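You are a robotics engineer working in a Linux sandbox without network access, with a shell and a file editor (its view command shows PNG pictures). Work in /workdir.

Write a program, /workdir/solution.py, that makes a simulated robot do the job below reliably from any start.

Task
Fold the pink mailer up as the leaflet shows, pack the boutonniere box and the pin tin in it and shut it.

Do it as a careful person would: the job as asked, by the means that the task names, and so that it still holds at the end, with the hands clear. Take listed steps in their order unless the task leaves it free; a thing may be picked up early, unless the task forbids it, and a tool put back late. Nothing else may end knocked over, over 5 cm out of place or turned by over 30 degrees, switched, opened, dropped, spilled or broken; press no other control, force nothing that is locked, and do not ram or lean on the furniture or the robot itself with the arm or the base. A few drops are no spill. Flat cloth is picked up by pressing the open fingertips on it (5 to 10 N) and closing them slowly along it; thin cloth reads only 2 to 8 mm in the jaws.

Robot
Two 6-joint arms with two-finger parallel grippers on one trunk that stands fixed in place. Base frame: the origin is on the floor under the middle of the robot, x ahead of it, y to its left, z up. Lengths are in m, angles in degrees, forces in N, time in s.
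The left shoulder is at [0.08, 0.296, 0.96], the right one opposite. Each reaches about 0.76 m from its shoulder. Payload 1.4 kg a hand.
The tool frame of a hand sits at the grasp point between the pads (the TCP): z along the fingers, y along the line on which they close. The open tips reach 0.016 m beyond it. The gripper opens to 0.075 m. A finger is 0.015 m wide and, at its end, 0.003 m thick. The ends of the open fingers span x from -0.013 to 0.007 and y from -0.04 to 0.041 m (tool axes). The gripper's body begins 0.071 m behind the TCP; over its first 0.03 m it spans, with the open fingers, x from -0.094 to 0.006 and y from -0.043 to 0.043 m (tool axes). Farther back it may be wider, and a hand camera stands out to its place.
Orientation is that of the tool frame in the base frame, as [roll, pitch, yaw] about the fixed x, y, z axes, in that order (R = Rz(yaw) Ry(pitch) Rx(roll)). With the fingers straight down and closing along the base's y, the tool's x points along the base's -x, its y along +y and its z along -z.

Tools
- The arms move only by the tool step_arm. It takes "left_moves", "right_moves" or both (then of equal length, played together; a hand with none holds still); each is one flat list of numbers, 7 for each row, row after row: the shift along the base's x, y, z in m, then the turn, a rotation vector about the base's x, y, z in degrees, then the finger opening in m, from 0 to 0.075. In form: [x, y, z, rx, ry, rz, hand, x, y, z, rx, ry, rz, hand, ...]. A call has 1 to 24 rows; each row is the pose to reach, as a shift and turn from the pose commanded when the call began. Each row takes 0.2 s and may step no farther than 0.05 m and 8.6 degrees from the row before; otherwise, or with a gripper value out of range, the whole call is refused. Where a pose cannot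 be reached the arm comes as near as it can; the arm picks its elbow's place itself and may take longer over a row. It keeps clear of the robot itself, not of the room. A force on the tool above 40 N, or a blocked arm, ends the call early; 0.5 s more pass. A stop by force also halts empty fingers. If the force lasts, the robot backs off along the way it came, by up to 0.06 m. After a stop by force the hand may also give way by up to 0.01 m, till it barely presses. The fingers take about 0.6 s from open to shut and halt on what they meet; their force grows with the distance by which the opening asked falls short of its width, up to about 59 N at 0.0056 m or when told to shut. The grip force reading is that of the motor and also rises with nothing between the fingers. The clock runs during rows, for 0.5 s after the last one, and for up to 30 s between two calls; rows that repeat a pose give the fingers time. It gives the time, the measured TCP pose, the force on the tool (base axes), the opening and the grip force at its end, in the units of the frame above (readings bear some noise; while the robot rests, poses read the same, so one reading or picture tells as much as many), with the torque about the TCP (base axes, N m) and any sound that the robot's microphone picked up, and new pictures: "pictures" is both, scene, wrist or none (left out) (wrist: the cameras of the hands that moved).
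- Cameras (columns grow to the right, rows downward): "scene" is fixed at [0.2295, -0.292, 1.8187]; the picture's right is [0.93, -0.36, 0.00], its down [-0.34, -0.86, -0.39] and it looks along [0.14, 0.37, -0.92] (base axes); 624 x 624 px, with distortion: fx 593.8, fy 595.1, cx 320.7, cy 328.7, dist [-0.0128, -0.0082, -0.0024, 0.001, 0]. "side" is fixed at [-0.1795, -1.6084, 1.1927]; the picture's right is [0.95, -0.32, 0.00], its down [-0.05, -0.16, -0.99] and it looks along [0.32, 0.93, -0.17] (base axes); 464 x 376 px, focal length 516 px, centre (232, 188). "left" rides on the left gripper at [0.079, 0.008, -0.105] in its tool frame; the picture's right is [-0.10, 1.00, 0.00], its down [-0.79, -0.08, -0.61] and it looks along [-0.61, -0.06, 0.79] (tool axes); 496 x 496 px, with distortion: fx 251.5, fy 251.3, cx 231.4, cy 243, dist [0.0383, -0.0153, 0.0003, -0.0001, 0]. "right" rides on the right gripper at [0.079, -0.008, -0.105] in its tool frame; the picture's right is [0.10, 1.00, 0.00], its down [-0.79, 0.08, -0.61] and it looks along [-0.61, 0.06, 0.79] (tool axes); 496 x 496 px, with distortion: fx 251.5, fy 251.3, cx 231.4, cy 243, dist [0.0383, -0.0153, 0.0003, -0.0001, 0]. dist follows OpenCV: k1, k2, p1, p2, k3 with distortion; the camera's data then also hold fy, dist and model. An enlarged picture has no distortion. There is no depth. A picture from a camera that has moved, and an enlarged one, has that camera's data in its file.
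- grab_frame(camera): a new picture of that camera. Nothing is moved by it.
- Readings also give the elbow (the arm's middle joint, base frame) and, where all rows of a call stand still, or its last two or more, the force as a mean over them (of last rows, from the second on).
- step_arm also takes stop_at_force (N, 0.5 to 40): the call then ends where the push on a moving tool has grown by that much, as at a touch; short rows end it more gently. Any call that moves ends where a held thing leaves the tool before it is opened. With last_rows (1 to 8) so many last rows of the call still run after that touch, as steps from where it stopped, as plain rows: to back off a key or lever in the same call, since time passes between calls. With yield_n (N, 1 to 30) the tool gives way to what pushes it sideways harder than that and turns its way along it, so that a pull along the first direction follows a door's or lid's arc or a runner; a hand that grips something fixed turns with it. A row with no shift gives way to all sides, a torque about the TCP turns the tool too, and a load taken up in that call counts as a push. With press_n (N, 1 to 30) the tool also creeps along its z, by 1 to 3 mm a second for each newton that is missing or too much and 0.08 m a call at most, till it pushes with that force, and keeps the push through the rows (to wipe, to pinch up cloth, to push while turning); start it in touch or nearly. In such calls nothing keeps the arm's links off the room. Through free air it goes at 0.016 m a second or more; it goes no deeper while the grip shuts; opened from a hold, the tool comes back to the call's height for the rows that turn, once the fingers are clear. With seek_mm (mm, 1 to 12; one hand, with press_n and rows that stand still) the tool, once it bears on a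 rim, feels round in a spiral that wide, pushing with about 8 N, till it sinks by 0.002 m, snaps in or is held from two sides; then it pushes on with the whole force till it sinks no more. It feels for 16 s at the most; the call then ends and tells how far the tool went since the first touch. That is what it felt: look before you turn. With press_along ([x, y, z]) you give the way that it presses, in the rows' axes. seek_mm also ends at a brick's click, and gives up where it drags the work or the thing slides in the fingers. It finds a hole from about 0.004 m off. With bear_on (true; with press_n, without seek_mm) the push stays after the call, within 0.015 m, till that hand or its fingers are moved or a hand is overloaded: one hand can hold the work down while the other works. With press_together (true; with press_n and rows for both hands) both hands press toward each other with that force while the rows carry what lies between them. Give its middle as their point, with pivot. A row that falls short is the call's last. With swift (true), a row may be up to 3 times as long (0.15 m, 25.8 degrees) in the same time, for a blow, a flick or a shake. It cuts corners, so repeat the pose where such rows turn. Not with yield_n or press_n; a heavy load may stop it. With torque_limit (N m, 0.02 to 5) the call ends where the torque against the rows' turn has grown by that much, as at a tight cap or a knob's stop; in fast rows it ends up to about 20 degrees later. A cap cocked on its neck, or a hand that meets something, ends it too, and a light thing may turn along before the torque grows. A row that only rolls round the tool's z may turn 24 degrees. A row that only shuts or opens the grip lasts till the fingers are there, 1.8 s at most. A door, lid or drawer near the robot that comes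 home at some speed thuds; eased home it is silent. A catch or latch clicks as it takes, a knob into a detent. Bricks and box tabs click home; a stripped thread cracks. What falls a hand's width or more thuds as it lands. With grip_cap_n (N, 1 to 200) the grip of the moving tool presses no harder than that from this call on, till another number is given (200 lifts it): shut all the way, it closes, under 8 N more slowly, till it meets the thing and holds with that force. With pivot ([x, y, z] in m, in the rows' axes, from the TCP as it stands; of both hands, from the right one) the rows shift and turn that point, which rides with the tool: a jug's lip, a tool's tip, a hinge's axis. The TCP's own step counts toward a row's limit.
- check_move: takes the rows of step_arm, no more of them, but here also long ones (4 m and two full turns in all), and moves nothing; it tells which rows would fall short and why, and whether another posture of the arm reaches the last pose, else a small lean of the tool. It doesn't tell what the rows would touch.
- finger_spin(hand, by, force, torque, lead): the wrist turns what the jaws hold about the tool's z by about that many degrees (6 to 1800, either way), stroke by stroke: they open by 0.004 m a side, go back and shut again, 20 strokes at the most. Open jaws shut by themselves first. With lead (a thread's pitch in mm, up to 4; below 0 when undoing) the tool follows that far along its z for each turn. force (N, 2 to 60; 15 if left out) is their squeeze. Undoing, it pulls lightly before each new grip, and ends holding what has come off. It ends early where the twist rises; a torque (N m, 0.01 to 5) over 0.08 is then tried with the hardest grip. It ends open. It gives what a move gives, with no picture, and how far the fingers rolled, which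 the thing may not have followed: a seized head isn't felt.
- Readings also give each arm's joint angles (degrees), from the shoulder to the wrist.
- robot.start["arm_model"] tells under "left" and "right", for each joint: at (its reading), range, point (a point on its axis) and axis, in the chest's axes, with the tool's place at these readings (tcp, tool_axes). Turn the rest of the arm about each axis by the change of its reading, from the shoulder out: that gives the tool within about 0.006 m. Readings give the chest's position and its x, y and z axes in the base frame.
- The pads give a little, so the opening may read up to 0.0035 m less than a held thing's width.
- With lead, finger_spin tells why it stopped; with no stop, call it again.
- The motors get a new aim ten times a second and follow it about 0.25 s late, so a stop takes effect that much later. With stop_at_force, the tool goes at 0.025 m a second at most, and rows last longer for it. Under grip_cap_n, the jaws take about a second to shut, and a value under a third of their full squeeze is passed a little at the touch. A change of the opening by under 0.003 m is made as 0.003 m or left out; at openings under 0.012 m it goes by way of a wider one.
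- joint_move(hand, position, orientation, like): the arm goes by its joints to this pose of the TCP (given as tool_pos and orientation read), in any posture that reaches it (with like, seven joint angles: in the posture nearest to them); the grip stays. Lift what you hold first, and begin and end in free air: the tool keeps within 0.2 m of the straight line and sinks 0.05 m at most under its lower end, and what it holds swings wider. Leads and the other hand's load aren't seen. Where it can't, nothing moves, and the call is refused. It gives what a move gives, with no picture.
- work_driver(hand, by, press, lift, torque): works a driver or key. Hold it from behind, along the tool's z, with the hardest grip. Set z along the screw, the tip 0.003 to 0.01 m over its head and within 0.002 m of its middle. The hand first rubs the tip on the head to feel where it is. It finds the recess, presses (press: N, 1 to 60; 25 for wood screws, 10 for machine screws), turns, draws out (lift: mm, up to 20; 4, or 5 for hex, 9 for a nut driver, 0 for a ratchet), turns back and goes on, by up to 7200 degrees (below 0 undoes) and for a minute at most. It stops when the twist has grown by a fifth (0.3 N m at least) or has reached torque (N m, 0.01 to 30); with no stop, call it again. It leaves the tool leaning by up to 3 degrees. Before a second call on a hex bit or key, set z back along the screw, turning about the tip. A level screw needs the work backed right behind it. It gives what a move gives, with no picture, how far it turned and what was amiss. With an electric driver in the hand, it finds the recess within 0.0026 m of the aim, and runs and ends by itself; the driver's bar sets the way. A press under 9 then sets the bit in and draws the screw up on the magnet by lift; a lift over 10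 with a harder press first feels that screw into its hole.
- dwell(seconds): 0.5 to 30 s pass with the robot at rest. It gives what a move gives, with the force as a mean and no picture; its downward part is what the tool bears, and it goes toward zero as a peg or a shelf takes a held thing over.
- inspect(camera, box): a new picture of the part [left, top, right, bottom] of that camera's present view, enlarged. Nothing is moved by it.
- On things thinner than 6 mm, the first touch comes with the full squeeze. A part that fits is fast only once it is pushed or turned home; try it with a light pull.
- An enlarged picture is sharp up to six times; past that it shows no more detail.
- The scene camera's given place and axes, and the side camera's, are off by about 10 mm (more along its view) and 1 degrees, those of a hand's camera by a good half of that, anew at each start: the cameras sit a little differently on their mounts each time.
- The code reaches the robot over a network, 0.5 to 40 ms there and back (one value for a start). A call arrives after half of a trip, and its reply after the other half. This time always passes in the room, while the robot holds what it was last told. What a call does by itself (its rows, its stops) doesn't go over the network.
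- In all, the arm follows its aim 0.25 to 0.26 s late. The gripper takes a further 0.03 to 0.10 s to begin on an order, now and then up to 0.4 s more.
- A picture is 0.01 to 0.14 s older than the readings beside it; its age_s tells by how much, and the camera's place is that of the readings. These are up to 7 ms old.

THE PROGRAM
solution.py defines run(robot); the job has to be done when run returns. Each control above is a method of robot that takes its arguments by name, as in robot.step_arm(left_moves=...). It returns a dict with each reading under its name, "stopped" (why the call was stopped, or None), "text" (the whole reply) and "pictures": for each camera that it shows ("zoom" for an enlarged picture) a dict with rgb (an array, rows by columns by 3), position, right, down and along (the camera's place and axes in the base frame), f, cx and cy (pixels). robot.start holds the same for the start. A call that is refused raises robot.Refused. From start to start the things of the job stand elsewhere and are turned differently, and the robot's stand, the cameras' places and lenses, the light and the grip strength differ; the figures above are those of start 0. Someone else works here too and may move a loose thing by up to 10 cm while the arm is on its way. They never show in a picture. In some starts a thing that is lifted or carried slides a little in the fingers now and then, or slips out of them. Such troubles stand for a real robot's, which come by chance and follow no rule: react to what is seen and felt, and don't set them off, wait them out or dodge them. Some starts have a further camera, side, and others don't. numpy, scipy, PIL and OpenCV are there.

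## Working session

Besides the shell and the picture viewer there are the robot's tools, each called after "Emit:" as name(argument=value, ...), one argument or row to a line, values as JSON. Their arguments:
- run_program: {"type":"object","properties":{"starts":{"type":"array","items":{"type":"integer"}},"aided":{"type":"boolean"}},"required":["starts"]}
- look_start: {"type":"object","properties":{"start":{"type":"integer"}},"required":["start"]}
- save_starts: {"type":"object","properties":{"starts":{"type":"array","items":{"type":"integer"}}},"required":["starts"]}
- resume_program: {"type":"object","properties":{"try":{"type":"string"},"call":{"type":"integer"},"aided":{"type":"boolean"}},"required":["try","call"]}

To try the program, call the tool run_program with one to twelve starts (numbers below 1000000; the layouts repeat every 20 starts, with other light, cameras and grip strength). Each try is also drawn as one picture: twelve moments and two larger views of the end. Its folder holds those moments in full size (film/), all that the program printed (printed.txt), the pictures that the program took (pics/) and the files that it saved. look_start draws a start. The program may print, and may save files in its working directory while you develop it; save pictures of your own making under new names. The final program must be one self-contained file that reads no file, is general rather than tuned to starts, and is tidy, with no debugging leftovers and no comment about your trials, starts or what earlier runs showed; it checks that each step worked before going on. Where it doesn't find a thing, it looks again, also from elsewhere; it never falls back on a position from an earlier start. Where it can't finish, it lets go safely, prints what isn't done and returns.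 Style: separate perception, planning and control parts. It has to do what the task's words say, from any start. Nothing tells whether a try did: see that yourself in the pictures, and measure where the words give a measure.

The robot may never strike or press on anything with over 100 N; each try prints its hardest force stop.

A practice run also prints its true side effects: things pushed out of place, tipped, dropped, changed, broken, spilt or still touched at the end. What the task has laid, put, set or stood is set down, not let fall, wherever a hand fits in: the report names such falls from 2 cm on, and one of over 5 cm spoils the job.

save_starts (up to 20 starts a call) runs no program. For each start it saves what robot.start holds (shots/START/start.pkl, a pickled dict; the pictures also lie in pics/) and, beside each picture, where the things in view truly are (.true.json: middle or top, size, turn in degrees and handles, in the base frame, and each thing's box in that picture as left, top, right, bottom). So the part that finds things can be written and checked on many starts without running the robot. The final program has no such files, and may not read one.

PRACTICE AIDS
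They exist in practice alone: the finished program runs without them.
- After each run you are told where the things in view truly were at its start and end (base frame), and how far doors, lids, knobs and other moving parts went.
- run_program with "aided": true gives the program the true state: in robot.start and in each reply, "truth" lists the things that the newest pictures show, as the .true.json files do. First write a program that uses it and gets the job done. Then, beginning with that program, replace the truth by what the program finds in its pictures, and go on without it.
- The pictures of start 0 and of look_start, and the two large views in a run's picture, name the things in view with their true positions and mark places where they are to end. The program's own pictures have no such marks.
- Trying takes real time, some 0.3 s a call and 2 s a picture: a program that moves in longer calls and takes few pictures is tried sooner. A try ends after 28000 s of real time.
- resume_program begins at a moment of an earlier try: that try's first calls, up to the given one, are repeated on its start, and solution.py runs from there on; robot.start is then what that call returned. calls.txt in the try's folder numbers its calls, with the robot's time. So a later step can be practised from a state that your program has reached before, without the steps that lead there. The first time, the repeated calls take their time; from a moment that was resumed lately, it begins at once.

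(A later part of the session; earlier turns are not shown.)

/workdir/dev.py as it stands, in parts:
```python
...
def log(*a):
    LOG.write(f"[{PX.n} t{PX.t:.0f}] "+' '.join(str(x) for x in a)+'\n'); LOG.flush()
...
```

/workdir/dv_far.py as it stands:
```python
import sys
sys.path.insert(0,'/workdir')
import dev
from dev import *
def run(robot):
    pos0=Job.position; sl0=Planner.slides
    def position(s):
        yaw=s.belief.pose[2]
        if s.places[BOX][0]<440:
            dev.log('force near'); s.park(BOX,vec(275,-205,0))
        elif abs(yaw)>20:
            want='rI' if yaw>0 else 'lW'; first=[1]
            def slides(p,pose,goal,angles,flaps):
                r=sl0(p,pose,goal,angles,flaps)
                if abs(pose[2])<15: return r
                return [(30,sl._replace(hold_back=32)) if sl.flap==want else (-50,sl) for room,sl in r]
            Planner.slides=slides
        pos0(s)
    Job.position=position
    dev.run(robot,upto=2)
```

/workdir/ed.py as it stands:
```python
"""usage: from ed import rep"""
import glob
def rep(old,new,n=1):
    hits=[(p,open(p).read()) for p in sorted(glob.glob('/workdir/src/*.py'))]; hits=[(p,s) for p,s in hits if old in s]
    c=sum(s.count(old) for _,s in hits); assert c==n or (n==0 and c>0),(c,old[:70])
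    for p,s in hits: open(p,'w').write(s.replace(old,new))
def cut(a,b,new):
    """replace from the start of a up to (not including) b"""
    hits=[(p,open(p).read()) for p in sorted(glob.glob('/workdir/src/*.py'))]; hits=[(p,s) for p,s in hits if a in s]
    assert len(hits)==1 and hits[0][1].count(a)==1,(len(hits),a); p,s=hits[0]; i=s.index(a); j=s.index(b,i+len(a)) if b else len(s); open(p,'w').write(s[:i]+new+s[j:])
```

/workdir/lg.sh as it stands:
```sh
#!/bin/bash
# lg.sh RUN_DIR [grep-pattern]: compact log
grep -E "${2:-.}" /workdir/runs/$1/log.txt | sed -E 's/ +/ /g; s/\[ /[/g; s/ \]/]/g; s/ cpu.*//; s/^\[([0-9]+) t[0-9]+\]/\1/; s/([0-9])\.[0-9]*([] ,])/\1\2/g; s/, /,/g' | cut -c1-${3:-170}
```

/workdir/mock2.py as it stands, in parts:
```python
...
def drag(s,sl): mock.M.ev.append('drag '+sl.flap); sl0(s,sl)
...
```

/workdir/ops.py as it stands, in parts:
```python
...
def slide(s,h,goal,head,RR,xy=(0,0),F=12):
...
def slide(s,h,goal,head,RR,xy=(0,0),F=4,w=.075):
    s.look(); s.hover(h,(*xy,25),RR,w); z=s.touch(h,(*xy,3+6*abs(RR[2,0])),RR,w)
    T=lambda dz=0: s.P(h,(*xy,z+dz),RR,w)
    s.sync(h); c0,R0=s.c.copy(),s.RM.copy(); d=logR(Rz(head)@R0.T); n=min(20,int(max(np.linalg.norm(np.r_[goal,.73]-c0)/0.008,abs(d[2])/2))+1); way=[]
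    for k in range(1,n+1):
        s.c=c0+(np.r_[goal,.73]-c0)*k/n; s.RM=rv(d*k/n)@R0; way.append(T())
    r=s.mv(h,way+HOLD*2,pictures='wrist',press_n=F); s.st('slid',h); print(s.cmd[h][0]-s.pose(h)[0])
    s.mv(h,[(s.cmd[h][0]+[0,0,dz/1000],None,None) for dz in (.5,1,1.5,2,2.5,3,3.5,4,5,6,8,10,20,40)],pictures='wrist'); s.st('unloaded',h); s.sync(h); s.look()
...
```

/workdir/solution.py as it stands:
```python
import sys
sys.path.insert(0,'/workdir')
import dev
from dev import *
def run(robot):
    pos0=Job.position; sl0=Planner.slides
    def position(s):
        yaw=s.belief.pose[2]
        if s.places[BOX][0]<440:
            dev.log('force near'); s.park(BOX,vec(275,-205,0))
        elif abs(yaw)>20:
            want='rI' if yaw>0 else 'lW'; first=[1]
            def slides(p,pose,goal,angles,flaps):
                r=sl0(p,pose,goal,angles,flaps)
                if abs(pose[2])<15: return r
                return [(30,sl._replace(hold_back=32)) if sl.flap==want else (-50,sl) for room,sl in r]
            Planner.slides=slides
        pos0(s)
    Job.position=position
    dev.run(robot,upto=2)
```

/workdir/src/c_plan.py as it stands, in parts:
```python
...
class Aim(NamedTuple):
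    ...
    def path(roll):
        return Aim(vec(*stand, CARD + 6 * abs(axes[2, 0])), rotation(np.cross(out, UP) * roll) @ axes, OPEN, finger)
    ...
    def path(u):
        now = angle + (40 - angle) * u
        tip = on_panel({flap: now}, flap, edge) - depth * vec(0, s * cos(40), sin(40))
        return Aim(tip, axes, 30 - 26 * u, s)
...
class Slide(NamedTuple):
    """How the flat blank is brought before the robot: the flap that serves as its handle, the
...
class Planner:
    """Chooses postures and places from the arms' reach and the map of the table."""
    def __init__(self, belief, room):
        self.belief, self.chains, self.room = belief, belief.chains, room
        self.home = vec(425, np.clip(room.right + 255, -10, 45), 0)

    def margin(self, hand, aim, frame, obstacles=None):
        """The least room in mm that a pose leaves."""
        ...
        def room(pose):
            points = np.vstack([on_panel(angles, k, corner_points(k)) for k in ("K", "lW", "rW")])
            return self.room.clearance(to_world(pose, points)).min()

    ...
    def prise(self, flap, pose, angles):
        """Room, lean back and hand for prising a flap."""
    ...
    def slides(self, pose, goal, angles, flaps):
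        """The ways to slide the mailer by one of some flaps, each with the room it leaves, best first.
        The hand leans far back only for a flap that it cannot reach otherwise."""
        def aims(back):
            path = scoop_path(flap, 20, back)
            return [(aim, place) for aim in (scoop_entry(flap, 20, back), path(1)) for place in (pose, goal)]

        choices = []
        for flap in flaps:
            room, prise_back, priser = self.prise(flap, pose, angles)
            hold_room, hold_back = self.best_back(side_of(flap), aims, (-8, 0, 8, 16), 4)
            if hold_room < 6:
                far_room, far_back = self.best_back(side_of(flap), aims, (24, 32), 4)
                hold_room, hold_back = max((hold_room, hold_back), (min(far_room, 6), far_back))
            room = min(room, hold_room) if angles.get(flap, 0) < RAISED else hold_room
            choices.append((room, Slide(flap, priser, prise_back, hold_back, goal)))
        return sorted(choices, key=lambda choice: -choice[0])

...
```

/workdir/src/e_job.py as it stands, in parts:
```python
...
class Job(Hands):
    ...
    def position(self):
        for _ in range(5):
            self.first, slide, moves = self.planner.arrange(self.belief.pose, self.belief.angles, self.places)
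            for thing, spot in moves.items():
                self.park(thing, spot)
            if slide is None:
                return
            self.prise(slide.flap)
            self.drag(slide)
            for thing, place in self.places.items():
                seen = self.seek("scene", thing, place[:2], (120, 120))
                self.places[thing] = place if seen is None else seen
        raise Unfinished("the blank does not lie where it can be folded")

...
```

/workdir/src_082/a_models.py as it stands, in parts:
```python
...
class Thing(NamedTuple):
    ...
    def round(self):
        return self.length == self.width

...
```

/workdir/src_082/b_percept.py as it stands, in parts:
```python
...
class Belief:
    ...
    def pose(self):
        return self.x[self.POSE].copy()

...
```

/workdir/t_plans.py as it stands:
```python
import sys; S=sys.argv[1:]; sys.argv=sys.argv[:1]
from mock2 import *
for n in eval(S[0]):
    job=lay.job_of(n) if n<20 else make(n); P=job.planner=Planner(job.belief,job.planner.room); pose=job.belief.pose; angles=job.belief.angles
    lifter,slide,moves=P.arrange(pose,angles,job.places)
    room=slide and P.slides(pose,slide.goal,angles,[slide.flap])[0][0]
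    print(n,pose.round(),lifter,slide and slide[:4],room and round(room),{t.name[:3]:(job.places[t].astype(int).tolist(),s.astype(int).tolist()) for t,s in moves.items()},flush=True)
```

Emit:
run_program(
  starts=[0,6,9,19],
  aided=true,
)

```text
start 0: the program ran to its end; ended at 334 s after 231 calls; force stops 4, the hardest at 40 N; side effects: none; picture: runs/083_start0/film.png
truly, at the start (base frame, m): pink mailer middle [0.404, 0.147, 0.731], turned -116.0 degrees; boutonniere box middle [0.572, -0.164, 0.742], turned -158.0 degrees; pink mailer inside top [0.407, 0.146, 0.733], turned -116.0 degrees; pin tin middle [0.299, 0.377, 0.739], turned 121.0 degrees; pink mailer front wall middle [0.324, 0.186, 0.731], turned to 0.0 degrees (shut 90.0, open 0.0); pink mailer left front ear middle [0.373, 0.285, 0.731], turned to -0.0 degrees (shut 90.0, open 0.0); short cream rose middle [0.296, 0.483, 0.808], turned -90.0 degrees; pink mailer left outer wall middle [0.456, 0.256, 0.731], turned to -0.0 degrees (shut 90.0, open 0.0); short cream rose middle [0.386, 0.483, 0.808], turned -90.0 degrees; pink mailer left wall top middle [0.472, 0.289, 0.731], turned to 0.0 degrees (shut 90.0, open 0.0); pink mailer right front ear middle [0.277, 0.087, 0.731], turned to -0.0 degrees (shut 90.0, open 0.0); pink mailer left inner wall middle [0.487, 0.32, 0.731], turned to 0.0 degrees (shut 90.0, open 0.0); pink mailer right outer wall middle [0.351, 0.039, 0.731], turned to -0.0 degrees (shut 90.0, open 0.0); pink mailer back wall middle [0.484, 0.109, 0.731], turned to -0.0 degrees (shut 90.0, open 0.0); pink mailer left back ear middle [0.53, 0.208, 0.731], turned to 0.0 degrees (shut 90.0, open 0.0); pink mailer right wall top middle [0.335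, 0.006, 0.731], turned to 0.0 degrees (shut 90.0, open 0.0)
truly, at the end (base frame, m): pink mailer middle [0.379, -0.012, 0.731], turned -91.0 degrees; boutonniere box middle [0.566, -0.245, 0.742], turned 178.0 degrees; pink mailer inside top [0.383, -0.012, 0.733], turned -91.0 degrees; pin tin middle [0.299, 0.377, 0.739], turned 121.0 degrees; pink mailer right inner wall middle [0.376, -0.202, 0.743], turned to 22.3 degrees (shut 90.0, open 0.0); pink mailer left lid wing middle [0.49, 0.084, 0.839], turned to 31.1 degrees (shut 90.0, open 0.0); pink mailer left inner wall middle [0.381, 0.18, 0.732], turned to -0.0 degrees (shut 90.0, open 0.0); pink mailer left wall top middle [0.381, 0.145, 0.732], turned to -0.0 degrees (shut 90.0, open 0.0); pink mailer right lid wing middle [0.498, -0.114, 0.833], turned to 0.2 degrees (shut 90.0, open 0.0); pink mailer right wall top middle [0.377, -0.169, 0.732], turned to -0.8 degrees (shut 90.0, open 0.0); pink mailer left back ear middle [0.453, 0.097, 0.758], turned to 0.1 degrees (shut 90.0, open 0.0); pink mailer left outer wall middle [0.38, 0.109, 0.732], turned to 0.0 degrees (shut 90.0, open 0.0); pink mailer right back ear middle [0.451, -0.123, 0.758], turned to 0.5 degrees (shut 90.0, open 0.0); pink mailer right outer wall middle [0.377, -0.133, 0.732], turned to 0.1 degrees (shut 90.0, open 0.0); pink mailer left front ear middle [0.292, 0.099, 0.732], turned to 0.1 degrees (shut 90.0, open 0.0); pink mailer right front ear middle [0.29, -0.121, 0.732], turned to 0.5 degrees (shut 90.0, open 0.0)
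truly, parts that move: pink mailer front wall turns from 90 (shut) to 0 (open) degrees: 0 at the start, 0 to 0.4 on the way, 0.4 at the end; pink mailer left front ear turns from 90 (shut) to 0 (open) degrees: -0 at the start, -0 to 0.2 on the way, 0.1 at the end; pink mailer left outer wall turns from 90 (shut) to 0 (open) degrees: -0 at the start, -0 to 0.2 on the way, 0 at the end; pink mailer left wall top turns from 90 (shut) to 0 (open) degrees: 0 at the start, 0 to 0 on the way, -0 at the end; pink mailer right front ear turns from 90 (shut) to 0 (open) degrees: -0 at the start, -0 to 0.6 on the way, 0.5 at the end; pink mailer left inner wall turns from 90 (shut) to 0 (open) degrees: 0 at the start, 0 to 0 on the way, -0 at the end; pink mailer right outer wall turns from 90 (shut) to 0 (open) degrees: -0 at the start, -0.2 to 0.1 on the way, 0.1 at the end; pink mailer back wall turns from 90 (shut) to 0 (open) degrees: -0 at the start, -0.1 to 108.3 on the way, 57 at the end
ok [370.   -3.7   0.8] d[-8.3  8.3  1.5] B=58 lW=31 rI=21

start 6: the program ran to its end; ended at 307 s after 206 calls; force stops 0; side effects: none; picture: runs/083_start6/film.png
truly, at the start (base frame, m): pink mailer middle [0.438, 0.139, 0.731], turned -57.0 degrees; boutonniere box middle [0.515, -0.135, 0.742], turned -9.0 degrees; pink mailer inside top [0.441, 0.141, 0.733], turned -57.0 degrees; pin tin middle [0.477, 0.454, 0.739], turned 141.0 degrees; short cream rose middle [0.296, 0.483, 0.808], turned -90.0 degrees; short red rose middle [0.296, 0.559, 0.808], turned -90.0 degrees; short cream rose middle [0.386, 0.483, 0.808], turned -90.0 degrees; short red rose middle [0.386, 0.559, 0.808], turned -90.0 degrees; rose rack middle [0.34, 0.522, 0.755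], turned -90.0 degrees; tube cap middle [0.34, 0.682, 0.736], turned -90.0 degrees; pink mailer left inner wall middle [0.332, 0.299, 0.731], turned to 0.0 degrees (shut 90.0, open 0.0); tube cap middle [0.34, 0.742, 0.736], turned -90.0 degrees; pink mailer left wall top middle [0.352, 0.27, 0.731], turned to 0.0 degrees (shut 90.0, open 0.0); pink mailer left outer wall middle [0.371, 0.24, 0.731], turned to -0.0 degrees (shut 90.0, open 0.0); pink mailer left back ear middle [0.451, 0.279, 0.731], turned to 0.0 degrees (shut 90.0, open 0.0); pink mailer left front ear middle [0.304, 0.183, 0.731], turned to -0.0 degrees (shut 90.0, open 0.0)
truly, at the end (base frame, m): pink mailer middle [0.375, -0.012, 0.731], turned -92.0 degrees; boutonniere box middle [0.564, -0.243, 0.742], turned -1.0 degrees; pink mailer inside top [0.379, -0.012, 0.733], turned -92.0 degrees; pin tin middle [0.465, 0.354, 0.739], turned 141.0 degrees; pink mailer right inner wall middle [0.367, -0.202, 0.742], turned to 17.2 degrees (shut 90.0, open 0.0); pink mailer left lid wing middle [0.486, 0.082, 0.841], turned to 27.0 degrees (shut 90.0, open 0.0); pink mailer left inner wall middle [0.383, 0.18, 0.732], turned to 0.0 degrees (shut 90.0, open 0.0); pink mailer right lid wing middle [0.488, -0.117, 0.835], turned to 0.1 degrees (shut 90.0, open 0.0); pink mailer left wall top middle [0.382, 0.145, 0.732], turned to 0.1 degrees (shut 90.0, open 0.0); pink mailer right wall top middle [0.369, -0.168, 0.732], turned to 0.9 degrees (shut 90.0, open 0.0); pink mailer left back ear middle [0.452, 0.095, 0.758], turned to 0.4 degrees (shut 90.0, open 0.0); pink mailer left outer wall middle [0.38, 0.109, 0.732], turned to 0.0 degrees (shut 90.0, open 0.0); pink mailer right back ear middle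 [0.443, -0.125, 0.758], turned to 0.2 degrees (shut 90.0, open 0.0); pink mailer right outer wall middle [0.37, -0.133, 0.732], turned to 0.1 degrees (shut 90.0, open 0.0); pink mailer left front ear middle [0.292, 0.102, 0.732], turned to 0.5 degrees (shut 90.0, open 0.0); pink mailer right front ear middle [0.283, -0.118, 0.732], turned to 0.2 degrees (shut 90.0, open 0.0)
truly, parts that move: pink mailer left inner wall turns from 90 (shut) to 0 (open) degrees: 0 at the start, 0 to 0 on the way, 0 at the end; pink mailer left wall top turns from 90 (shut) to 0 (open) degrees: 0 at the start, 0 to 0.1 on the way, 0.1 at the end; pink mailer left outer wall turns from 90 (shut) to 0 (open) degrees: -0 at the start, -0 to 0.8 on the way, 0 at the end; pink mailer left back ear turns from 90 (shut) to 0 (open) degrees: 0 at the start, 0 to 0.5 on the way, 0.4 at the end; pink mailer left front ear turns from 90 (shut) to 0 (open) degrees: -0 at the start, -0 to 0.5 on the way, 0.5 at the end; pink mailer front wall turns from 90 (shut) to 0 (open) degrees: 0 at the start, 0 to 0.2 on the way, 0.1 at the end; pink mailer back wall turns from 90 (shut) to 0 (open) degrees: -0 at the start, -0.1 to 111.9 on the way, 59.4 at the end; pink mailer left lid wing turns from 90 (shut) to 0 (open) degrees: 0 at the start, 0 to 54.8 on the way, 27 at the end
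ok [371.7  -7.7  -1.7] d[-3.5  4.1  0.7] B=60 lW=27 rI=19

start 9: the program ran to its end; ended at 26 s after 15 calls; force stops 0; side effects: none; picture: runs/083_start9/film.png
truly, at the start (base frame, m): pink mailer middle [0.3, 0.096, 0.731], turned -94.0 degrees; boutonniere box middle [0.432, -0.177, 0.742], turned -165.0 degrees; pink mailer inside top [0.304, 0.096, 0.733], turned -94.0 degrees; pin tin middle [0.28, 0.375, 0.739], turned -76.0 degrees; pink mailer left wall top middle [0.311, 0.252, 0.731], turned to 0.0 degrees (shut 90.0, open 0.0); pink mailer left inner wall middle [0.313, 0.287, 0.731], turned to 0.0 degrees (shut 90.0, open 0.0); pink mailer left outer wall middle [0.309, 0.217, 0.731], turned to -0.0 degrees (shut 90.0, open 0.0); short cream rose middle [0.336, 0.483, 0.808], turned -90.0 degrees; pink mailer left back ear middle [0.395, 0.2, 0.731], turned to 0.0 degrees (shut 90.0, open 0.0); short cream rose middle [0.246, 0.483, 0.808], turned -90.0 degrees; pink mailer left front ear middle [0.22, 0.212, 0.731], turned to -0.0 degrees (shut 90.0, open 0.0); pink mailer left lid wing middle [0.483, 0.185, 0.731], turned to 0.0 degrees (shut 90.0, open 0.0); pink mailer back wall middle [0.389, 0.09, 0.731], turned to -0.0 degrees (shut 90.0, open 0.0); pink mailer front wall middle [0.212, 0.102, 0.731], turned to 0.0 degrees (shut 90.0, open 0.0); short red rose middle [0.336, 0.559, 0.808], turned -90.0 degrees; pink mailer lid middle [0.476, 0.084, 0.731], turned to -0.0 degrees (shut 90.0, open 0.0)
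truly, at the end (base frame, m): pink mailer middle [0.3, 0.096, 0.731], turned -94.0 degrees; boutonniere box middle [0.432, -0.177, 0.742], turned -165.0 degrees; pink mailer inside top [0.304, 0.096, 0.733], turned -94.0 degrees; pin tin middle [0.28, 0.375, 0.739], turned -76.0 degrees; pink mailer left back ear middle [0.395, 0.2, 0.731], turned to 0.0 degrees (shut 90.0, open 0.0); pink mailer left wall top middle [0.311, 0.252, 0.731], turned to 0.0 degrees (shut 90.0, open 0.0); pink mailer left outer wall middle [0.309, 0.217, 0.731], turned to -0.0 degrees (shut 90.0, open 0.0); pink mailer left inner wall middle [0.313, 0.287, 0.731], turned to 0.0 degrees (shut 90.0, open 0.0); pink mailer left lid wing middle [0.483, 0.185, 0.731], turned to 0.0 degrees (shut 90.0, open 0.0); pink mailer back wall middle [0.389, 0.09, 0.731], turned to -0.0 degrees (shut 90.0, open 0.0); pink mailer left front ear middle [0.22, 0.212, 0.731], turned to -0.0 degrees (shut 90.0, open 0.0); pink mailer right inner wall middle [0.287, -0.096, 0.731], turned to 0.0 degrees (shut 90.0, open 0.0); pink mailer lid middle [0.476, 0.084, 0.731], turned to -0.0 degrees (shut 90.0, open 0.0); short cream rose middle [0.336, 0.483, 0.808], turned -90.0 degrees; pink mailer right wall top middle [0.29, -0.061, 0.731], turned to 0.0 degrees (shut 90.0, open 0.0); pink mailer front wall middle [0.212, 0.102, 0.731], turned to 0.0 degrees (shut 90.0, open 0.0)
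truly, parts that move: pink mailer left wall top turns from 90 (shut) to 0 (open) degrees: 0 at the start, 0 to 0 on the way, 0 at the end; pink mailer left inner wall turns from 90 (shut) to 0 (open) degrees: 0 at the start, 0 to 0 on the way, 0 at the end; pink mailer left outer wall turns from 90 (shut) to 0 (open) degrees: -0 at the start, -0 to -0 on the way, -0 at the end; pink mailer left back ear turns from 90 (shut) to 0 (open) degrees: 0 at the start, 0 to 0 on the way, 0 at the end; pink mailer left front ear turns from 90 (shut) to 0 (open) degrees: -0 at the start, -0 to -0 on the way, -0 at the end; pink mailer left lid wing turns from 90 (shut) to 0 (open) degrees: 0 at the start, 0 to 0 on the way, 0 at the end; pink mailer back wall turns from 90 (shut) to 0 (open) degrees: -0 at the start, -0 to -0 on the way, -0 at the end; pink mailer front wall turns from 90 (shut) to 0 (open) degrees: 0 at the start, 0 to 0 on the way, 0 at the end
UNFINISHED slide the mailer before the robot the boutonniere box is out of reach

start 19: the program ran to its end; ended at 177 s after 129 calls; force stops 0; side effects: none; picture: runs/083_start19/film.png
truly, at the start (base frame, m): pink mailer middle [0.387, 0.118, 0.731], turned -123.0 degrees; boutonniere box middle [0.55, -0.2, 0.742], turned -56.0 degrees; pink mailer inside top [0.39, 0.116, 0.733], turned -123.0 degrees; pin tin middle [0.375, 0.327, 0.739], turned 10.0 degrees; pink mailer front wall middle [0.313, 0.167, 0.731], turned to 0.0 degrees (shut 90.0, open 0.0); pink mailer left front ear middle [0.374, 0.258, 0.731], turned to -0.0 degrees (shut 90.0, open 0.0); pink mailer left outer wall middle [0.453, 0.22, 0.731], turned to -0.0 degrees (shut 90.0, open 0.0); pink mailer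 left wall top middle [0.473, 0.25, 0.731], turned to 0.0 degrees (shut 90.0, open 0.0); short cream rose middle [0.296, 0.483, 0.808], turned -90.0 degrees; pink mailer right front ear middle [0.253, 0.075, 0.731], turned to -0.0 degrees (shut 90.0, open 0.0); short cream rose middle [0.386, 0.483, 0.808], turned -90.0 degrees; pink mailer left inner wall middle [0.492, 0.279, 0.731], turned to 0.0 degrees (shut 90.0, open 0.0); pink mailer back wall middle [0.462, 0.069, 0.731], turned to -0.0 degrees (shut 90.0, open 0.0); pink mailer right outer wall middle [0.321, 0.017, 0.731], turned to -0.0 degrees (shut 90.0, open 0.0); pink mailer left back ear middle [0.521, 0.162, 0.731], turned to 0.0 degrees (shut 90.0, open 0.0); pink mailer right wall top middle [0.301, -0.013, 0.731], turned to 0.0 degrees (shut 90.0, open 0.0)
truly, at the end (base frame, m): pink mailer middle [0.387, 0.118, 0.732], turned -124.0 degrees; boutonniere box middle [0.552, -0.239, 0.742], turned -1.0 degrees; pink mailer inside top [0.39, 0.116, 0.733], turned -124.0 degrees; pin tin middle [0.375, 0.327, 0.739], turned 10.0 degrees; pink mailer left front ear middle [0.375, 0.259, 0.732], turned to 0.0 degrees (shut 90.0, open 0.0); pink mailer left outer wall middle [0.454, 0.219, 0.732], turned to 0.1 degrees (shut 90.0, open 0.0); pink mailer front wall middle [0.313, 0.168, 0.732], turned to 0.0 degrees (shut 90.0, open 0.0); pink mailer left wall top middle [0.474, 0.249, 0.732], turned to -0.0 degrees (shut 90.0, open 0.0); pink mailer left inner wall middle [0.494, 0.278, 0.732], turned to -0.0 degrees (shut 90.0, open 0.0); pink mailer left back ear middle [0.521, 0.161, 0.732], turned to 0.2 degrees (shut 90.0, open 0.0); pink mailer back wall middle [0.461, 0.069, 0.732], turned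 to -0.0 degrees (shut 90.0, open 0.0); short cream rose middle [0.386, 0.483, 0.808], turned -90.0 degrees; pink mailer right front ear middle [0.253, 0.075, 0.732], turned to -0.0 degrees (shut 90.0, open 0.0); short cream rose middle [0.296, 0.483, 0.808], turned -90.0 degrees; pink mailer right outer wall middle [0.32, 0.018, 0.732], turned to 0.0 degrees (shut 90.0, open 0.0); pink mailer right lid wing middle [0.478, -0.064, 0.732], turned to 0.0 degrees (shut 90.0, open 0.0)
truly, parts that move: pink mailer front wall turns from 90 (shut) to 0 (open) degrees: 0 at the start, 0 to 0 on the way, 0 at the end; pink mailer left front ear turns from 90 (shut) to 0 (open) degrees: -0 at the start, -0 to 0.1 on the way, 0 at the end; pink mailer left outer wall turns from 90 (shut) to 0 (open) degrees: -0 at the start, -0 to 0.1 on the way, 0.1 at the end; pink mailer left wall top turns from 90 (shut) to 0 (open) degrees: 0 at the start, 0 to 0 on the way, -0 at the end; pink mailer right front ear turns from 90 (shut) to 0 (open) degrees: -0 at the start, -0 to -0 on the way, -0 at the end; pink mailer left inner wall turns from 90 (shut) to 0 (open) degrees: 0 at the start, 0 to 0 on the way, -0 at the end; pink mailer back wall turns from 90 (shut) to 0 (open) degrees: -0 at the start, -0.1 to -0 on the way, -0 at the end; pink mailer right outer wall turns from 90 (shut) to 0 (open) degrees: -0 at the start, -0 to -0 on the way, 0 at the end
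UNFINISHED slide the mailer before the robot short
```

```bash
cd /workdir; cp sol_082.py solution.py; for s in 0 19; do echo "--- $s"; ./lg.sh 083_start$s . 150 | awk '/===== 1/{p=1} /===== 2/{p=0} p' | head -48; done; echo --- 6;  ./lg.sh 083_start6 . 150 | awk '/===== 1/{p=1} /===== 2/{p=0} p' | tail -14
```

```text
--- 0
14 ===== 1 slide the mailer before the robot
18 find position>park>pick bou right [567 -148 24] true [572 -164 -158 12]
25 jaws position>park>pick r 30 15 -> 45 
33 jaws position>park>set_down r 54 200 -> 54 
38 look prise>act>approach l [99] [392 155 -24] d[-11 8 1]
48 touch position>prise>act l [187 63 6] tip [186 64 5] F [-6,1,7]
57 look position>prise sl [79,92] [392 154 -25] d[-11 8 1] lW=18
59 NOTE (row 10: the arm can't take that pose from this posture; 0 m and 2 degrees) drag>scoop>approach
60 NOTE stopped in row 3 (left hand): the arm was blocked; the commanded pose is now the measured one d 6 degrees) / stopped in row 3 (left hand): the
61 NOTE stopped in row 1 (left hand): the force on the tool passed its limit at 40 N (the readings are from ol passed its limit at 40 N (the readings 
61 BACK OFF ('left','right') stopped in row 3 (left hand): the arm was blocked; the commanded pose is now the measured one
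62 NOTE stopped in row 2 (left hand): the force on the tool passed its limit at 40 N (the readings are from ol passed its limit at 40 N (the readings 
68 look find_again slr [81,99,98] [392 154 -25] d[-12 8 1] lW=17
71 look prise>act>approach l [97] [392 154 -25] d[-11 7 1] lW=17
82 touch position>prise>act l [187 63 6] tip [187 64 6] F [-3,1,4]
91 look position>prise sl [79,94] [392 156 -25] d[-11 8 1] lW=31
93 NOTE stopped in row 14 (left hand): the arm was blocked; the commanded pose is now the measured one 8 degrees) / stopped in row 14 (left hand): the
94 NOTE stopped in row 1 (left hand): the force on the tool passed its limit at 40 N (the readings are from ol passed its limit at 40 N (the readings 
94 BACK OFF ('left','right') stopped in row 14 (left hand): the arm was blocked; the commanded pose is now the measured one
95 NOTE stopped in row 2 (left hand): the force on the tool passed its limit at 40 N (the readings are from ol passed its limit at 40 N (the readings 
101 look find_again slr [82,97,98] [385 149 -24] d[-11 8 1] lW=30
105 look drag>scoop>approach l [24] [100,22] [100,23] [100,23] [100,23] [385 149 -24] d[-12 8 1] lW=30
111 jaws position>drag>scoop l 0 25 -> 2 
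113 look position>drag s [98] [380 -8 -2] d[-8 9 1] lW=39
115 look position>drag s [97] [369 -9 -0] d[-8 9 1] lW=38
117 jaws position>drag l 8 200 -> 9 
122 look position>drag slr [99,97,100] [370 -7 0] d[-8 8 1] lW=26
123 find position>seek bou None [562 -229 -0] true [566 -245 178 12]
124 find position>seek pin None [280 382 0] true [299 377 121 9]
--- 19
14 ===== 1 slide the mailer before the robot
18 find position>park>pick bou right [561 -196 -54] true [550 -200 -56 12]
23 jaws position>park>pick r 30 15 -> 45 
29 jaws position>park>set_down r 54 200 -> 54 
34 look prise>act>approach l [100] [392 119 -32] d[5 1 0]
40 touch position>prise>act l [187 63 6] tip [186 63 6] F [-3,0,6]
49 look position>prise sl [87,100] [392 119 -32] d[5 1 0] lW=17
51 NOTE (row 10: the arm can't take that pose from this posture; 0 m and 3 degrees) drag>scoop>approach
57 BACK OFF ('left','right') short
58 NOTE (row 1: the arm can't take that pose from this posture; 0 m and 6 degrees) back_off
66 look find_again slr [87,99,99] [391 119 -32] d[4 1 0] lW=18
67 NOTE (row 11: the arm can't take that pose from this posture; 0 m and 8 degrees) drag>scoop>approach
73 BACK OFF ('left','right') short
74 NOTE (row 1: the arm can't take that pose from this posture; 0 m and 4 degrees) back_off
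83 look find_again slr [87,99,97] [391 119 -32] d[4 1 0] lW=18
84 NOTE (row 10: the arm can't take that pose from this posture; 0 m and 2 degrees) drag>scoop>approach
90 BACK OFF ('left','right') short
91 NOTE (row 1: the arm can't take that pose from this posture; 0 m and 5 degrees) back_off
99 look find_again slr [86,99,97] [391 119 -32] d[4 1 0] lW=17
100 NOTE (row 10: the arm can't take that pose from this posture; 0 m and 2 degrees) drag>scoop>approach
106 BACK OFF ('left','right') short
107 NOTE (row 1: the arm can't take that pose from this posture; 0 m and 4 degrees) back_off
116 look find_again slr [87,99,98] [391 120 -32] d[4 1 0] lW=17
117 NOTE (row 11: the arm can't take that pose from this posture; 0 m and 7 degrees) drag>scoop>approach
123 BACK OFF ('left','right') short
124 NOTE (row 1: the arm can't take that pose from this posture; 0 m and 4 degrees) back_off
129 UNFINISHED short
--- 6
87 jaws position>drag>scoop r 0 25 -> 2 
90 look position>drag s [86] [327 -3 0] d[-4 4 0] rT=0(7!) rI=38(30!)
92 look position>drag s [86] [328 -9 0] d[-4 4 0] rT=0(7!) rI=38(30!)
93 jaws position>drag r 8 200 -> 8 
98 look position>drag slr [86,99,94] [329 -4 -0] d[-4 4 0] rI=21(18)
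99 find position>seek bou None [563 -233 -0] true [564 -243 -1 12]
100 find position>seek pin None None true [465 354 141 9]
103 look drag>scoop>approach r [82] [330 -3 -0] d[-3 4 1] rI=21(18)
110 jaws position>drag>scoop r 0 25 -> 2 
112 look position>drag s [98] [365 -8 0] d[-3 4 0] rT=0(7!) rI=38(29!)
113 jaws position>drag r 8 200 -> 8 
118 look position>drag slr [100,97,95] [366 -4 0] d[-3 4 0] rI=21(18)
119 find position>seek bou None [563 -233 -0] true [564 -243 -1 12]
120 find position>seek pin None None true [465 354 141 9]
```

```bash
cd /workdir; grep -c NOTE runs/083_start6/log.txt; grep NOTE runs/083_start6/log.txt | cut -c1-200; python3 - <<'E'
from ed import *
rep('''            if hold_room < 6:
''','''            if hold_room < 6 and flap[1] == "I":
''')
rep('The hand leans far back only for a flap that it cannot reach otherwise.','The hand leans far back only for a side flap that it cannot reach otherwise.')
E
sed -i "s/s.park(BOX,vec(275,-205,0))/s.park(BOX,vec(375,-215,0)); s.park(BOX,vec(280,-215,0))/; s/upto=2/upto=1/" dv_far.py; cp dv_far.py solution.py
export OMP_NUM_THREADS=1; (python3 t_plans.py "range(10)" > pl_a1.txt & python3 t_plans.py "range(10,20)" > pl_b1.txt; wait); diff pl_a0.txt pl_a1.txt; diff pl_b0.txt pl_b1.txt; echo diffs done
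```

```text
2
[83 t123] NOTE stopped in row 11 (right hand): the held thing left the tool; the commanded pose is now the measured stopped in row 11 (right hand): the held thing left the tool; the commanded pose is 
[159 t229] NOTE stopped in row 11 (left hand): the held thing left the tool; the commanded pose is now the measured  stopped in row 11 (left hand): the held thing left the tool; the commanded pose is 
diffs done
```

Emit:
run_program(
  starts=[9,1],
  aided=true,
)

```text
start 9: the program ran to its end; ended at 216 s after 150 calls; force stops 0; side effects: none; picture: runs/084_start9/film.png
truly, at the start (base frame, m): pink mailer middle [0.3, 0.096, 0.731], turned -94.0 degrees; boutonniere box middle [0.432, -0.177, 0.742], turned -165.0 degrees; pink mailer inside top [0.304, 0.096, 0.733], turned -94.0 degrees; pin tin middle [0.28, 0.375, 0.739], turned -76.0 degrees; pink mailer left wall top middle [0.311, 0.252, 0.731], turned to 0.0 degrees (shut 90.0, open 0.0); pink mailer left inner wall middle [0.313, 0.287, 0.731], turned to 0.0 degrees (shut 90.0, open 0.0); pink mailer left outer wall middle [0.309, 0.217, 0.731], turned to -0.0 degrees (shut 90.0, open 0.0); short cream rose middle [0.336, 0.483, 0.808], turned -90.0 degrees; pink mailer left back ear middle [0.395, 0.2, 0.731], turned to 0.0 degrees (shut 90.0, open 0.0); short cream rose middle [0.246, 0.483, 0.808], turned -90.0 degrees; pink mailer left front ear middle [0.22, 0.212, 0.731], turned to -0.0 degrees (shut 90.0, open 0.0); pink mailer left lid wing middle [0.483, 0.185, 0.731], turned to 0.0 degrees (shut 90.0, open 0.0); pink mailer back wall middle [0.389, 0.09, 0.731], turned to -0.0 degrees (shut 90.0, open 0.0); pink mailer front wall middle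 [0.212, 0.102, 0.731], turned to 0.0 degrees (shut 90.0, open 0.0); short red rose middle [0.336, 0.559, 0.808], turned -90.0 degrees; pink mailer lid middle [0.476, 0.084, 0.731], turned to -0.0 degrees (shut 90.0, open 0.0)
truly, at the end (base frame, m): pink mailer middle [0.364, -0.008, 0.732], turned -90.0 degrees; boutonniere box middle [0.569, -0.232, 0.742], turned -179.0 degrees; pink mailer inside top [0.368, -0.008, 0.733], turned -90.0 degrees; pin tin middle [0.28, 0.375, 0.739], turned -76.0 degrees; pink mailer left inner wall middle [0.365, 0.184, 0.732], turned to -0.0 degrees (shut 90.0, open 0.0); pink mailer right inner wall middle [0.363, -0.2, 0.732], turned to 0.0 degrees (shut 90.0, open 0.0); pink mailer left wall top middle [0.365, 0.149, 0.732], turned to -0.0 degrees (shut 90.0, open 0.0); pink mailer right wall top middle [0.364, -0.165, 0.732], turned to 0.0 degrees (shut 90.0, open 0.0); pink mailer left outer wall middle [0.365, 0.113, 0.732], turned to 0.0 degrees (shut 90.0, open 0.0); pink mailer right outer wall middle [0.364, -0.129, 0.732], turned to 0.1 degrees (shut 90.0, open 0.0); pink mailer right back ear middle [0.451, -0.118, 0.732], turned to 0.4 degrees (shut 90.0, open 0.0); pink mailer left back ear middle [0.452, 0.102, 0.732], turned to 0.2 degrees (shut 90.0, open 0.0); pink mailer left front ear middle [0.277, 0.103, 0.732], turned to 0.0 degrees (shut 90.0, open 0.0); pink mailer right front ear middle [0.276, -0.117, 0.732], turned to 0.2 degrees (shut 90.0, open 0.0); short cream rose middle [0.336, 0.483, 0.808], turned -90.0 degrees; pink mailer left lid wing middle [0.541, 0.09, 0.743], turned to 28.2 degrees (shut 90.0, open 0.0)
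truly, parts that move: pink mailer left wall top turns from 90 (shut) to 0 (open) degrees: 0 at the start, 0 to 0 on the way, -0 at the end; pink mailer left inner wall turns from 90 (shut) to 0 (open) degrees: 0 at the start, 0 to 0 on the way, -0 at the end; pink mailer left outer wall turns from 90 (shut) to 0 (open) degrees: -0 at the start, -0 to 0.1 on the way, 0 at the end; pink mailer left back ear turns from 90 (shut) to 0 (open) degrees: 0 at the start, 0 to 0.2 on the way, 0.2 at the end; pink mailer left front ear turns from 90 (shut) to 0 (open) degrees: -0 at the start, -0 to -0 on the way, 0 at the end; pink mailer left lid wing turns from 90 (shut) to 0 (open) degrees: 0 at the start, 0 to 60 on the way, 28.2 at the end; pink mailer back wall turns from 90 (shut) to 0 (open) degrees: -0 at the start, -0.1 to 0.1 on the way, 0.1 at the end; pink mailer front wall turns from 90 (shut) to 0 (open) degrees: 0 at the start, 0 to 0 on the way, 0 at the end
ok [360.6  -8.9  -0.7] d[-3.7 -0.9 -0.4] lW=28

start 1: the program ran to its end; ended at 155 s after 112 calls; force stops 0; side effects: none; picture: runs/084_start1/film.png
truly, at the start (base frame, m): pink mailer middle [0.412, 0.027, 0.731], turned -53.0 degrees; boutonniere box middle [0.647, -0.196, 0.742], turned -101.0 degrees; pink mailer inside top [0.416, 0.03, 0.733], turned -53.0 degrees; pin tin middle [0.509, 0.418, 0.739], turned -42.0 degrees; pink mailer left inner wall middle [0.296, 0.18, 0.731], turned to 0.0 degrees (shut 90.0, open 0.0); pink mailer left wall top middle [0.317, 0.152, 0.731], turned to 0.0 degrees (shut 90.0, open 0.0); pink mailer left outer wall middle [0.339, 0.123, 0.731], turned to -0.0 degrees (shut 90.0, open 0.0); pink mailer left back ear middle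 [0.415, 0.168, 0.731], turned to 0.0 degrees (shut 90.0, open 0.0); pink mailer left lid wing middle [0.491, 0.215, 0.731], turned to 0.0 degrees (shut 90.0, open 0.0); pink mailer left front ear middle [0.276, 0.061, 0.731], turned to -0.0 degrees (shut 90.0, open 0.0); short cream rose middle [0.296, 0.483, 0.808], turned -90.0 degrees; short cream rose middle [0.386, 0.483, 0.808], turned -90.0 degrees; pink mailer back wall middle [0.483, 0.082, 0.731], turned to -0.0 degrees (shut 90.0, open 0.0); pink mailer lid middle [0.552, 0.135, 0.731], turned to -0.0 degrees (shut 90.0, open 0.0); pink mailer front wall middle [0.342, -0.027, 0.731], turned to 0.0 degrees (shut 90.0, open 0.0); pink mailer tuck flap middle [0.619, 0.186, 0.731], turned to -0.0 degrees (shut 90.0, open 0.0)
truly, at the end (base frame, m): pink mailer middle [0.372, -0.011, 0.732], turned -90.0 degrees; boutonniere box middle [0.636, -0.239, 0.742], turned 180.0 degrees; pink mailer inside top [0.376, -0.011, 0.733], turned -90.0 degrees; pin tin middle [0.509, 0.418, 0.739], turned -42.0 degrees; pink mailer right inner wall middle [0.37, -0.2, 0.745], turned to 24.8 degrees (shut 90.0, open 0.0); pink mailer left inner wall middle [0.373, 0.181, 0.732], turned to 0.0 degrees (shut 90.0, open 0.0); pink mailer right wall top middle [0.37, -0.168, 0.732], turned to 0.2 degrees (shut 90.0, open 0.0); pink mailer left wall top middle [0.373, 0.146, 0.732], turned to 0.0 degrees (shut 90.0, open 0.0); pink mailer right outer wall middle [0.371, -0.132, 0.732], turned to -0.0 degrees (shut 90.0, open 0.0); pink mailer left outer wall middle [0.372, 0.11, 0.732], turned to 0.0 degrees (shut 90.0, open 0.0); pink mailer right back ear middle [0.458, -0.121, 0.732], turned to 0.1 degrees (shut 90.0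, open 0.0); pink mailer left back ear middle [0.46, 0.099, 0.732], turned to 0.0 degrees (shut 90.0, open 0.0); pink mailer right front ear middle [0.283, -0.12, 0.732], turned to 0.0 degrees (shut 90.0, open 0.0); pink mailer left front ear middle [0.285, 0.1, 0.732], turned to 0.0 degrees (shut 90.0, open 0.0); short cream rose middle [0.386, 0.483, 0.808], turned -90.0 degrees; short cream rose middle [0.296, 0.483, 0.808], turned -90.0 degrees
truly, parts that move: pink mailer left inner wall turns from 90 (shut) to 0 (open) degrees: 0 at the start, 0 to 0 on the way, 0 at the end; pink mailer left wall top turns from 90 (shut) to 0 (open) degrees: 0 at the start, 0 to 0 on the way, 0 at the end; pink mailer left outer wall turns from 90 (shut) to 0 (open) degrees: -0 at the start, -0 to 0.1 on the way, 0 at the end; pink mailer left back ear turns from 90 (shut) to 0 (open) degrees: 0 at the start, 0 to 0 on the way, 0 at the end; pink mailer left lid wing turns from 90 (shut) to 0 (open) degrees: 0 at the start, 0 to 0.1 on the way, 0.1 at the end; pink mailer left front ear turns from 90 (shut) to 0 (open) degrees: -0 at the start, -0 to -0 on the way, 0 at the end; pink mailer back wall turns from 90 (shut) to 0 (open) degrees: -0 at the start, -0 to -0 on the way, -0 at the end; pink mailer lid turns from 90 (shut) to 0 (open) degrees: -0 at the start, -0 to -0 on the way, 0 at the end
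ok [369.5  -8.6  -0.2] d[-2.   2.4  0.3] rI=26
```

```bash
cd /workdir; cp sol_082.py solution.py; ./lg.sh 084_start9 'NOTE|BACK|find.*pick|jaws.*park' 130; echo; ./lg.sh 084_start1 'NOTE|BACK|jaws.*drag|look position>drag' 130; sed -n '/^class Arms/,$p' src/d_control.py | sed -n 1,135p
```

```text
18 find park>pick bou right None true [355 -204 -164 12]
20 find pick>locate>seek bou None [351 -203 15] true [355 -204 -164 12]
24 find park>pick bou right [350 -203 15] true [355 -204 -164 12]
31 jaws park>pick r 30 15 -> 45 
36 jaws park>set_down r 54 200 -> 54 
42 find park>pick bou right [375 -214 0] true [381 -214 -179 12]
47 jaws park>pick r 30 15 -> 45 
53 jaws park>set_down r 54 200 -> 54 
59 find park>park>pick bou right [279 -216 0] true [285 -216 -180 12]
64 jaws park>park>pick r 30 15 -> 45 
72 jaws park>park>set_down r 54 200 -> 54 
78 find position>park>pick bou right [380 -222 -0] true [385 -222 -180 12]
82 jaws position>park>pick r 30 15 -> 45 
89 jaws position>park>set_down r 54 200 -> 54 

100 jaws position>drag>scoop r 0 25 -> 2 
102 look position>drag s [99] [366 -3 0] d[-1 2 0] rT=0(4) rI=39(35)
104 look position>drag s [100] [369 -8 -0] d[-2 2 0] rT=0(4) rI=39(35)
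105 jaws position>drag r 8 200 -> 8 
110 look position>drag slr [100,99,99] [369 -8 -0] d[-2 2 0] rI=26
class Arms:
    """Moves the true fingertips, by way of the belief about how the arms misread them."""

    def __init__(self, robot, belief):
        self.robot, self.belief, self.reply, self.heard = robot, belief, robot.start, ""
        self.sent = {hand: (*read_arm(self.reply, hand)[1:], min(OPEN, self.width(hand))) for hand in SIDE}
        self.trail = {hand: [self.sent[hand]] for hand in SIDE}

    # ---- readings

    def width(self, hand):
        return self.reply[hand + "_width"] * 1000

    def upward_force(self, hand):
        return self.reply[hand + "_wrist_force"][2]

    def tip(self, hand, finger=0, frame=None):
        p, R = self.belief.true_tool(hand, *read_arm(self.reply, hand))
        return to_local(self.belief.pose if frame is None else frame, p + R @ [0, finger * self.width(hand) / 2, TIP])

    def here(self, hand):
        """The present pose as an aim."""
        R = self.belief.true_tool(hand, *read_arm(self.reply, hand))[1]
        return Aim(self.tip(hand), rz(-self.belief.pose[2]) @ R, self.sent[hand][2])

    # ---- rows

    def row_for(self, hand, aim, frame=None):
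        """What to command so that the fingers truly get there and push with the aim's force."""
        frame = self.belief.pose if frame is None else frame
        chain = self.belief.chains[hand]
        q, p, R = self.belief.command(hand, *aim.tool(frame), read_arm(self.reply, hand)[0])
        if any(aim.force):
            pad = p + R @ [0, aim.finger * aim.width / 2, TIP]
            p, R = chain.shifted(q, chain.give(q, pad, rz(frame[2]) @ aim.force), p, R)
        return p, rotation(rotvec(R)), aim.width if aim.jaws is None else aim.jaws

    def _numbers(self, hand, rows):
        p0, R0, _ = self.sent[hand]
        return [float(x) for p, R, width in rows
                for x in (*(p - p0) / 1000, *rotvec(R @ R0.T), np.clip(width, 0, OPEN) / 1000)]

    def _record(self, hand, rows):
        """Keep the way that a hand came, with its loops cut out."""
        trail = self.trail[hand]
        for row in rows:
            again = [i for i, old in enumerate(trail) if norm(old[0] - row[0]) < 3 and apart(old, row) < 4]
            trail[again[0] if again else len(trail):] = [row]

    def _call(self, rows, options):
        """One call of the robot. Returns how many of its rows were played, and what ended it early."""
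        moves = {hand + "_moves": self._numbers(hand, part) for hand, part in rows.items()}
        try:
            self.reply = self.robot.step_arm(**moves, **options)
        except self.robot.Refused as why:
            raise Blocked(str(why)) from why
        self.heard += self.reply.get("heard") or ""
        early = re.search(r"(?:stopped in|can:) row (\d+)", self.reply["text"])
        count = len(next(iter(rows.values())))
        count = min(count, int(early.group(1))) if early else count
        for hand, part in rows.items():
            self._record(hand, part[:count])
            self.sent[hand] = part[count - 1]
        for hand in SIDE if self.reply["stopped"] else rows if early else ():
            self.resync(hand)
        return count, str(self.reply["stopped"] or ("short" if early else ""))

    def play(self, ways, step=40.0, turn=8.0, picture=False, **options):
        """Play each hand's rows together. A row that falls short is left out. A stop also takes
        the push off a hand that holds still, so that is put back."""
        still = {hand: self.sent[hand] for hand in SIDE if hand not in ways}
        rows = {hand: [row for a, b in zip([self.sent[hand], *way], way) for row in between(a, b, step, turn)]
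                for hand, way in ways.items()}
        count = max(map(len, rows.values()))
        rows = {hand: part + part[-1:] * (count - len(part)) for hand, part in rows.items()}
        done, mishaps = 0, 0
        while done < count:
            shot = {"pictures": "wrist"} if picture and done + 24 >= count else {}
            played, why = self._call({hand: part[done:done + 24] for hand, part in rows.items()}, options | shot)
            done += played
            if not why:
                continue
            mishaps += 1
            for hand, row in still.items() if self.reply["stopped"] else ():
                self._call({hand: between(self.sent[hand], row, 15, 5)}, {})
            off = max(apart(self.sent[hand], part[done - 1]) for hand, part in rows.items())
            if "force" in why or "block" in why or mishaps > 6 or off > 60:
                raise Blocked(why)
            if done < count or "left the tool" in why:
                done = min(done, count - 1)
                leads = {hand: between(self.sent[hand], part[done], 45, 8) for hand, part in rows.items()}
                lead = max(map(len, leads.values()))
                rows = {hand: leads[hand] + [part[done]] * (lead - len(leads[hand])) + part[done + 1:]
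                        for hand, part in rows.items()}
                done, count = 0, lead + count - done - 1

    def can_reach(self, hand, aim, height, frame):
        rows = self.way_over(hand, aim, height, frame)
        try:
            return "fall short" not in self.robot.check_move(**{hand + "_moves": self._numbers(hand, rows)})["text"]
        except self.robot.Refused:
            return False

    # ---- motions

    def resync(self, hand):
        """Count further moves from where the arm has got to, which takes out its lag."""
        self.sent[hand] = (*read_arm(self.reply, hand)[1:], self.sent[hand][2])

    def move(self, hand, aims, frame=None, **options):
        self.play({hand: [self.row_for(hand, aim, frame) for aim in aims]}, **options)

    def wait(self, seconds):
        self.reply = self.robot.dwell(seconds=seconds)
        self.heard += self.reply.get("heard") or ""

    def jaws(self, hand, width, cap=200):
        """Open or shut the jaws and wait till they stand. Returns the opening."""
        row = (*self.sent[hand][:2], width)
        self.play({hand: [row] * 4}, grip_cap_n=cap)
        for _ in range(4):
            before = self.width(hand)
            if abs(before - width) < 1:
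                break
            self.play({hand: [row]})
            if abs(self.width(hand) - before) < 0.25:
                break
        return self.width(hand)

    def settle(self, hand, aim, frame=None):
        """Bring the tip to rest on an aim in free air."""
        self.move(hand, [aim], frame, step=8)
        for _ in range(3):
            if np.abs(aim.tip - self.tip(hand, aim.finger, frame)).max() < 0.8:
                break
```

```bash
cd /workdir; python3 - <<'E'
from ed import *
rep('''        self.home = vec(425, np.clip(room.right + 255, -10, 45), 0)
''','''        self.home = vec(425, np.clip(room.right + 255, -10, 45), 0)
        self.failures = dict.fromkeys(HINGES, 0)
''')
rep('''        The hand leans far back only for a side flap that it cannot reach otherwise."""''','''        The hand leans far back only for a side flap that it cannot reach otherwise. A flap by which
        sliding has failed more than once counts for less."""''')
rep('''            choices.append((room, Slide(flap, priser, prise_back, hold_back, goal)))
''','''            room -= 25 * max(0, self.failures[flap] - 1)
            choices.append((room, Slide(flap, priser, prise_back, hold_back, goal)))
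''')
rep('''            self.prise(slide.flap)
            self.drag(slide)
            for thing, place''','''            self.planner.failures[slide.flap] += 1
            self.prise(slide.flap)
            self.drag(slide)
            self.planner.failures[slide.flap] = 0
            for thing, place''')
E
cat > dv_far.py <<'E'
import sys
sys.path.insert(0,'/workdir')
import dev
from dev import *
def run(robot):
    sl0=Planner.slides
    def slides(p,pose,goal,angles,flaps):
        r=sl0(p,pose,goal,angles,flaps)
        if abs(pose[2])<15: return r
        r=[(30-25*max(0,p.failures['lW']-1),sl._replace(hold_back=32)) if sl.flap=='lW' else (min(room,10),sl) for room,sl in r]
        dev.log('slides',[(round(a),b[:4]) for a,b in r]); return r
    Planner.slides=slides
    dev.run(robot,upto=2)
E
cp dv_far.py solution.py; export OMP_NUM_THREADS=1; (python3 mock2.py "[1,2,3,9,10]" "[141,106,120]" > m_a.txt & python3 mock2.py "[1,2,3,9,10]" "[146,166,178]" > m_b.txt; wait); cat m_a.txt m_b.txt
```

```text
#141 [421 99 -39] [ 314 -157 18] [398 372 0] r park bou[648, -247, 0] park bou[380, -174, 0] drag rW cpu16
#106 [426 148 37] [ 295 -115 78] [414 415 0] l park bou[564, -235, 0] drag rI cpu17
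#120 [393 138 37] [ 504 -202 -5] [382 382 0] l park bou[564, -235, 0] drag rI cpu17
#146 [408 175 39] [ 570 -152 -30] [640 394 0] l park bou[564, -235, 0] park pin[372, 383, 0] drag rI cpu20
#166 [431 171 34] [538 -73 20] [432 385 0] l park bou[564, -235, 0] drag lW drag lW cpu19 
     1 prise>act lpin:-4 
     1 drag>scoop lroom:-20
#178 [289 -5 7] [ 429 -230 14] [383 443 0] l park bou[564, -247, 0] park pin[552, 311, 0] drag lW drag rI cpu20
```

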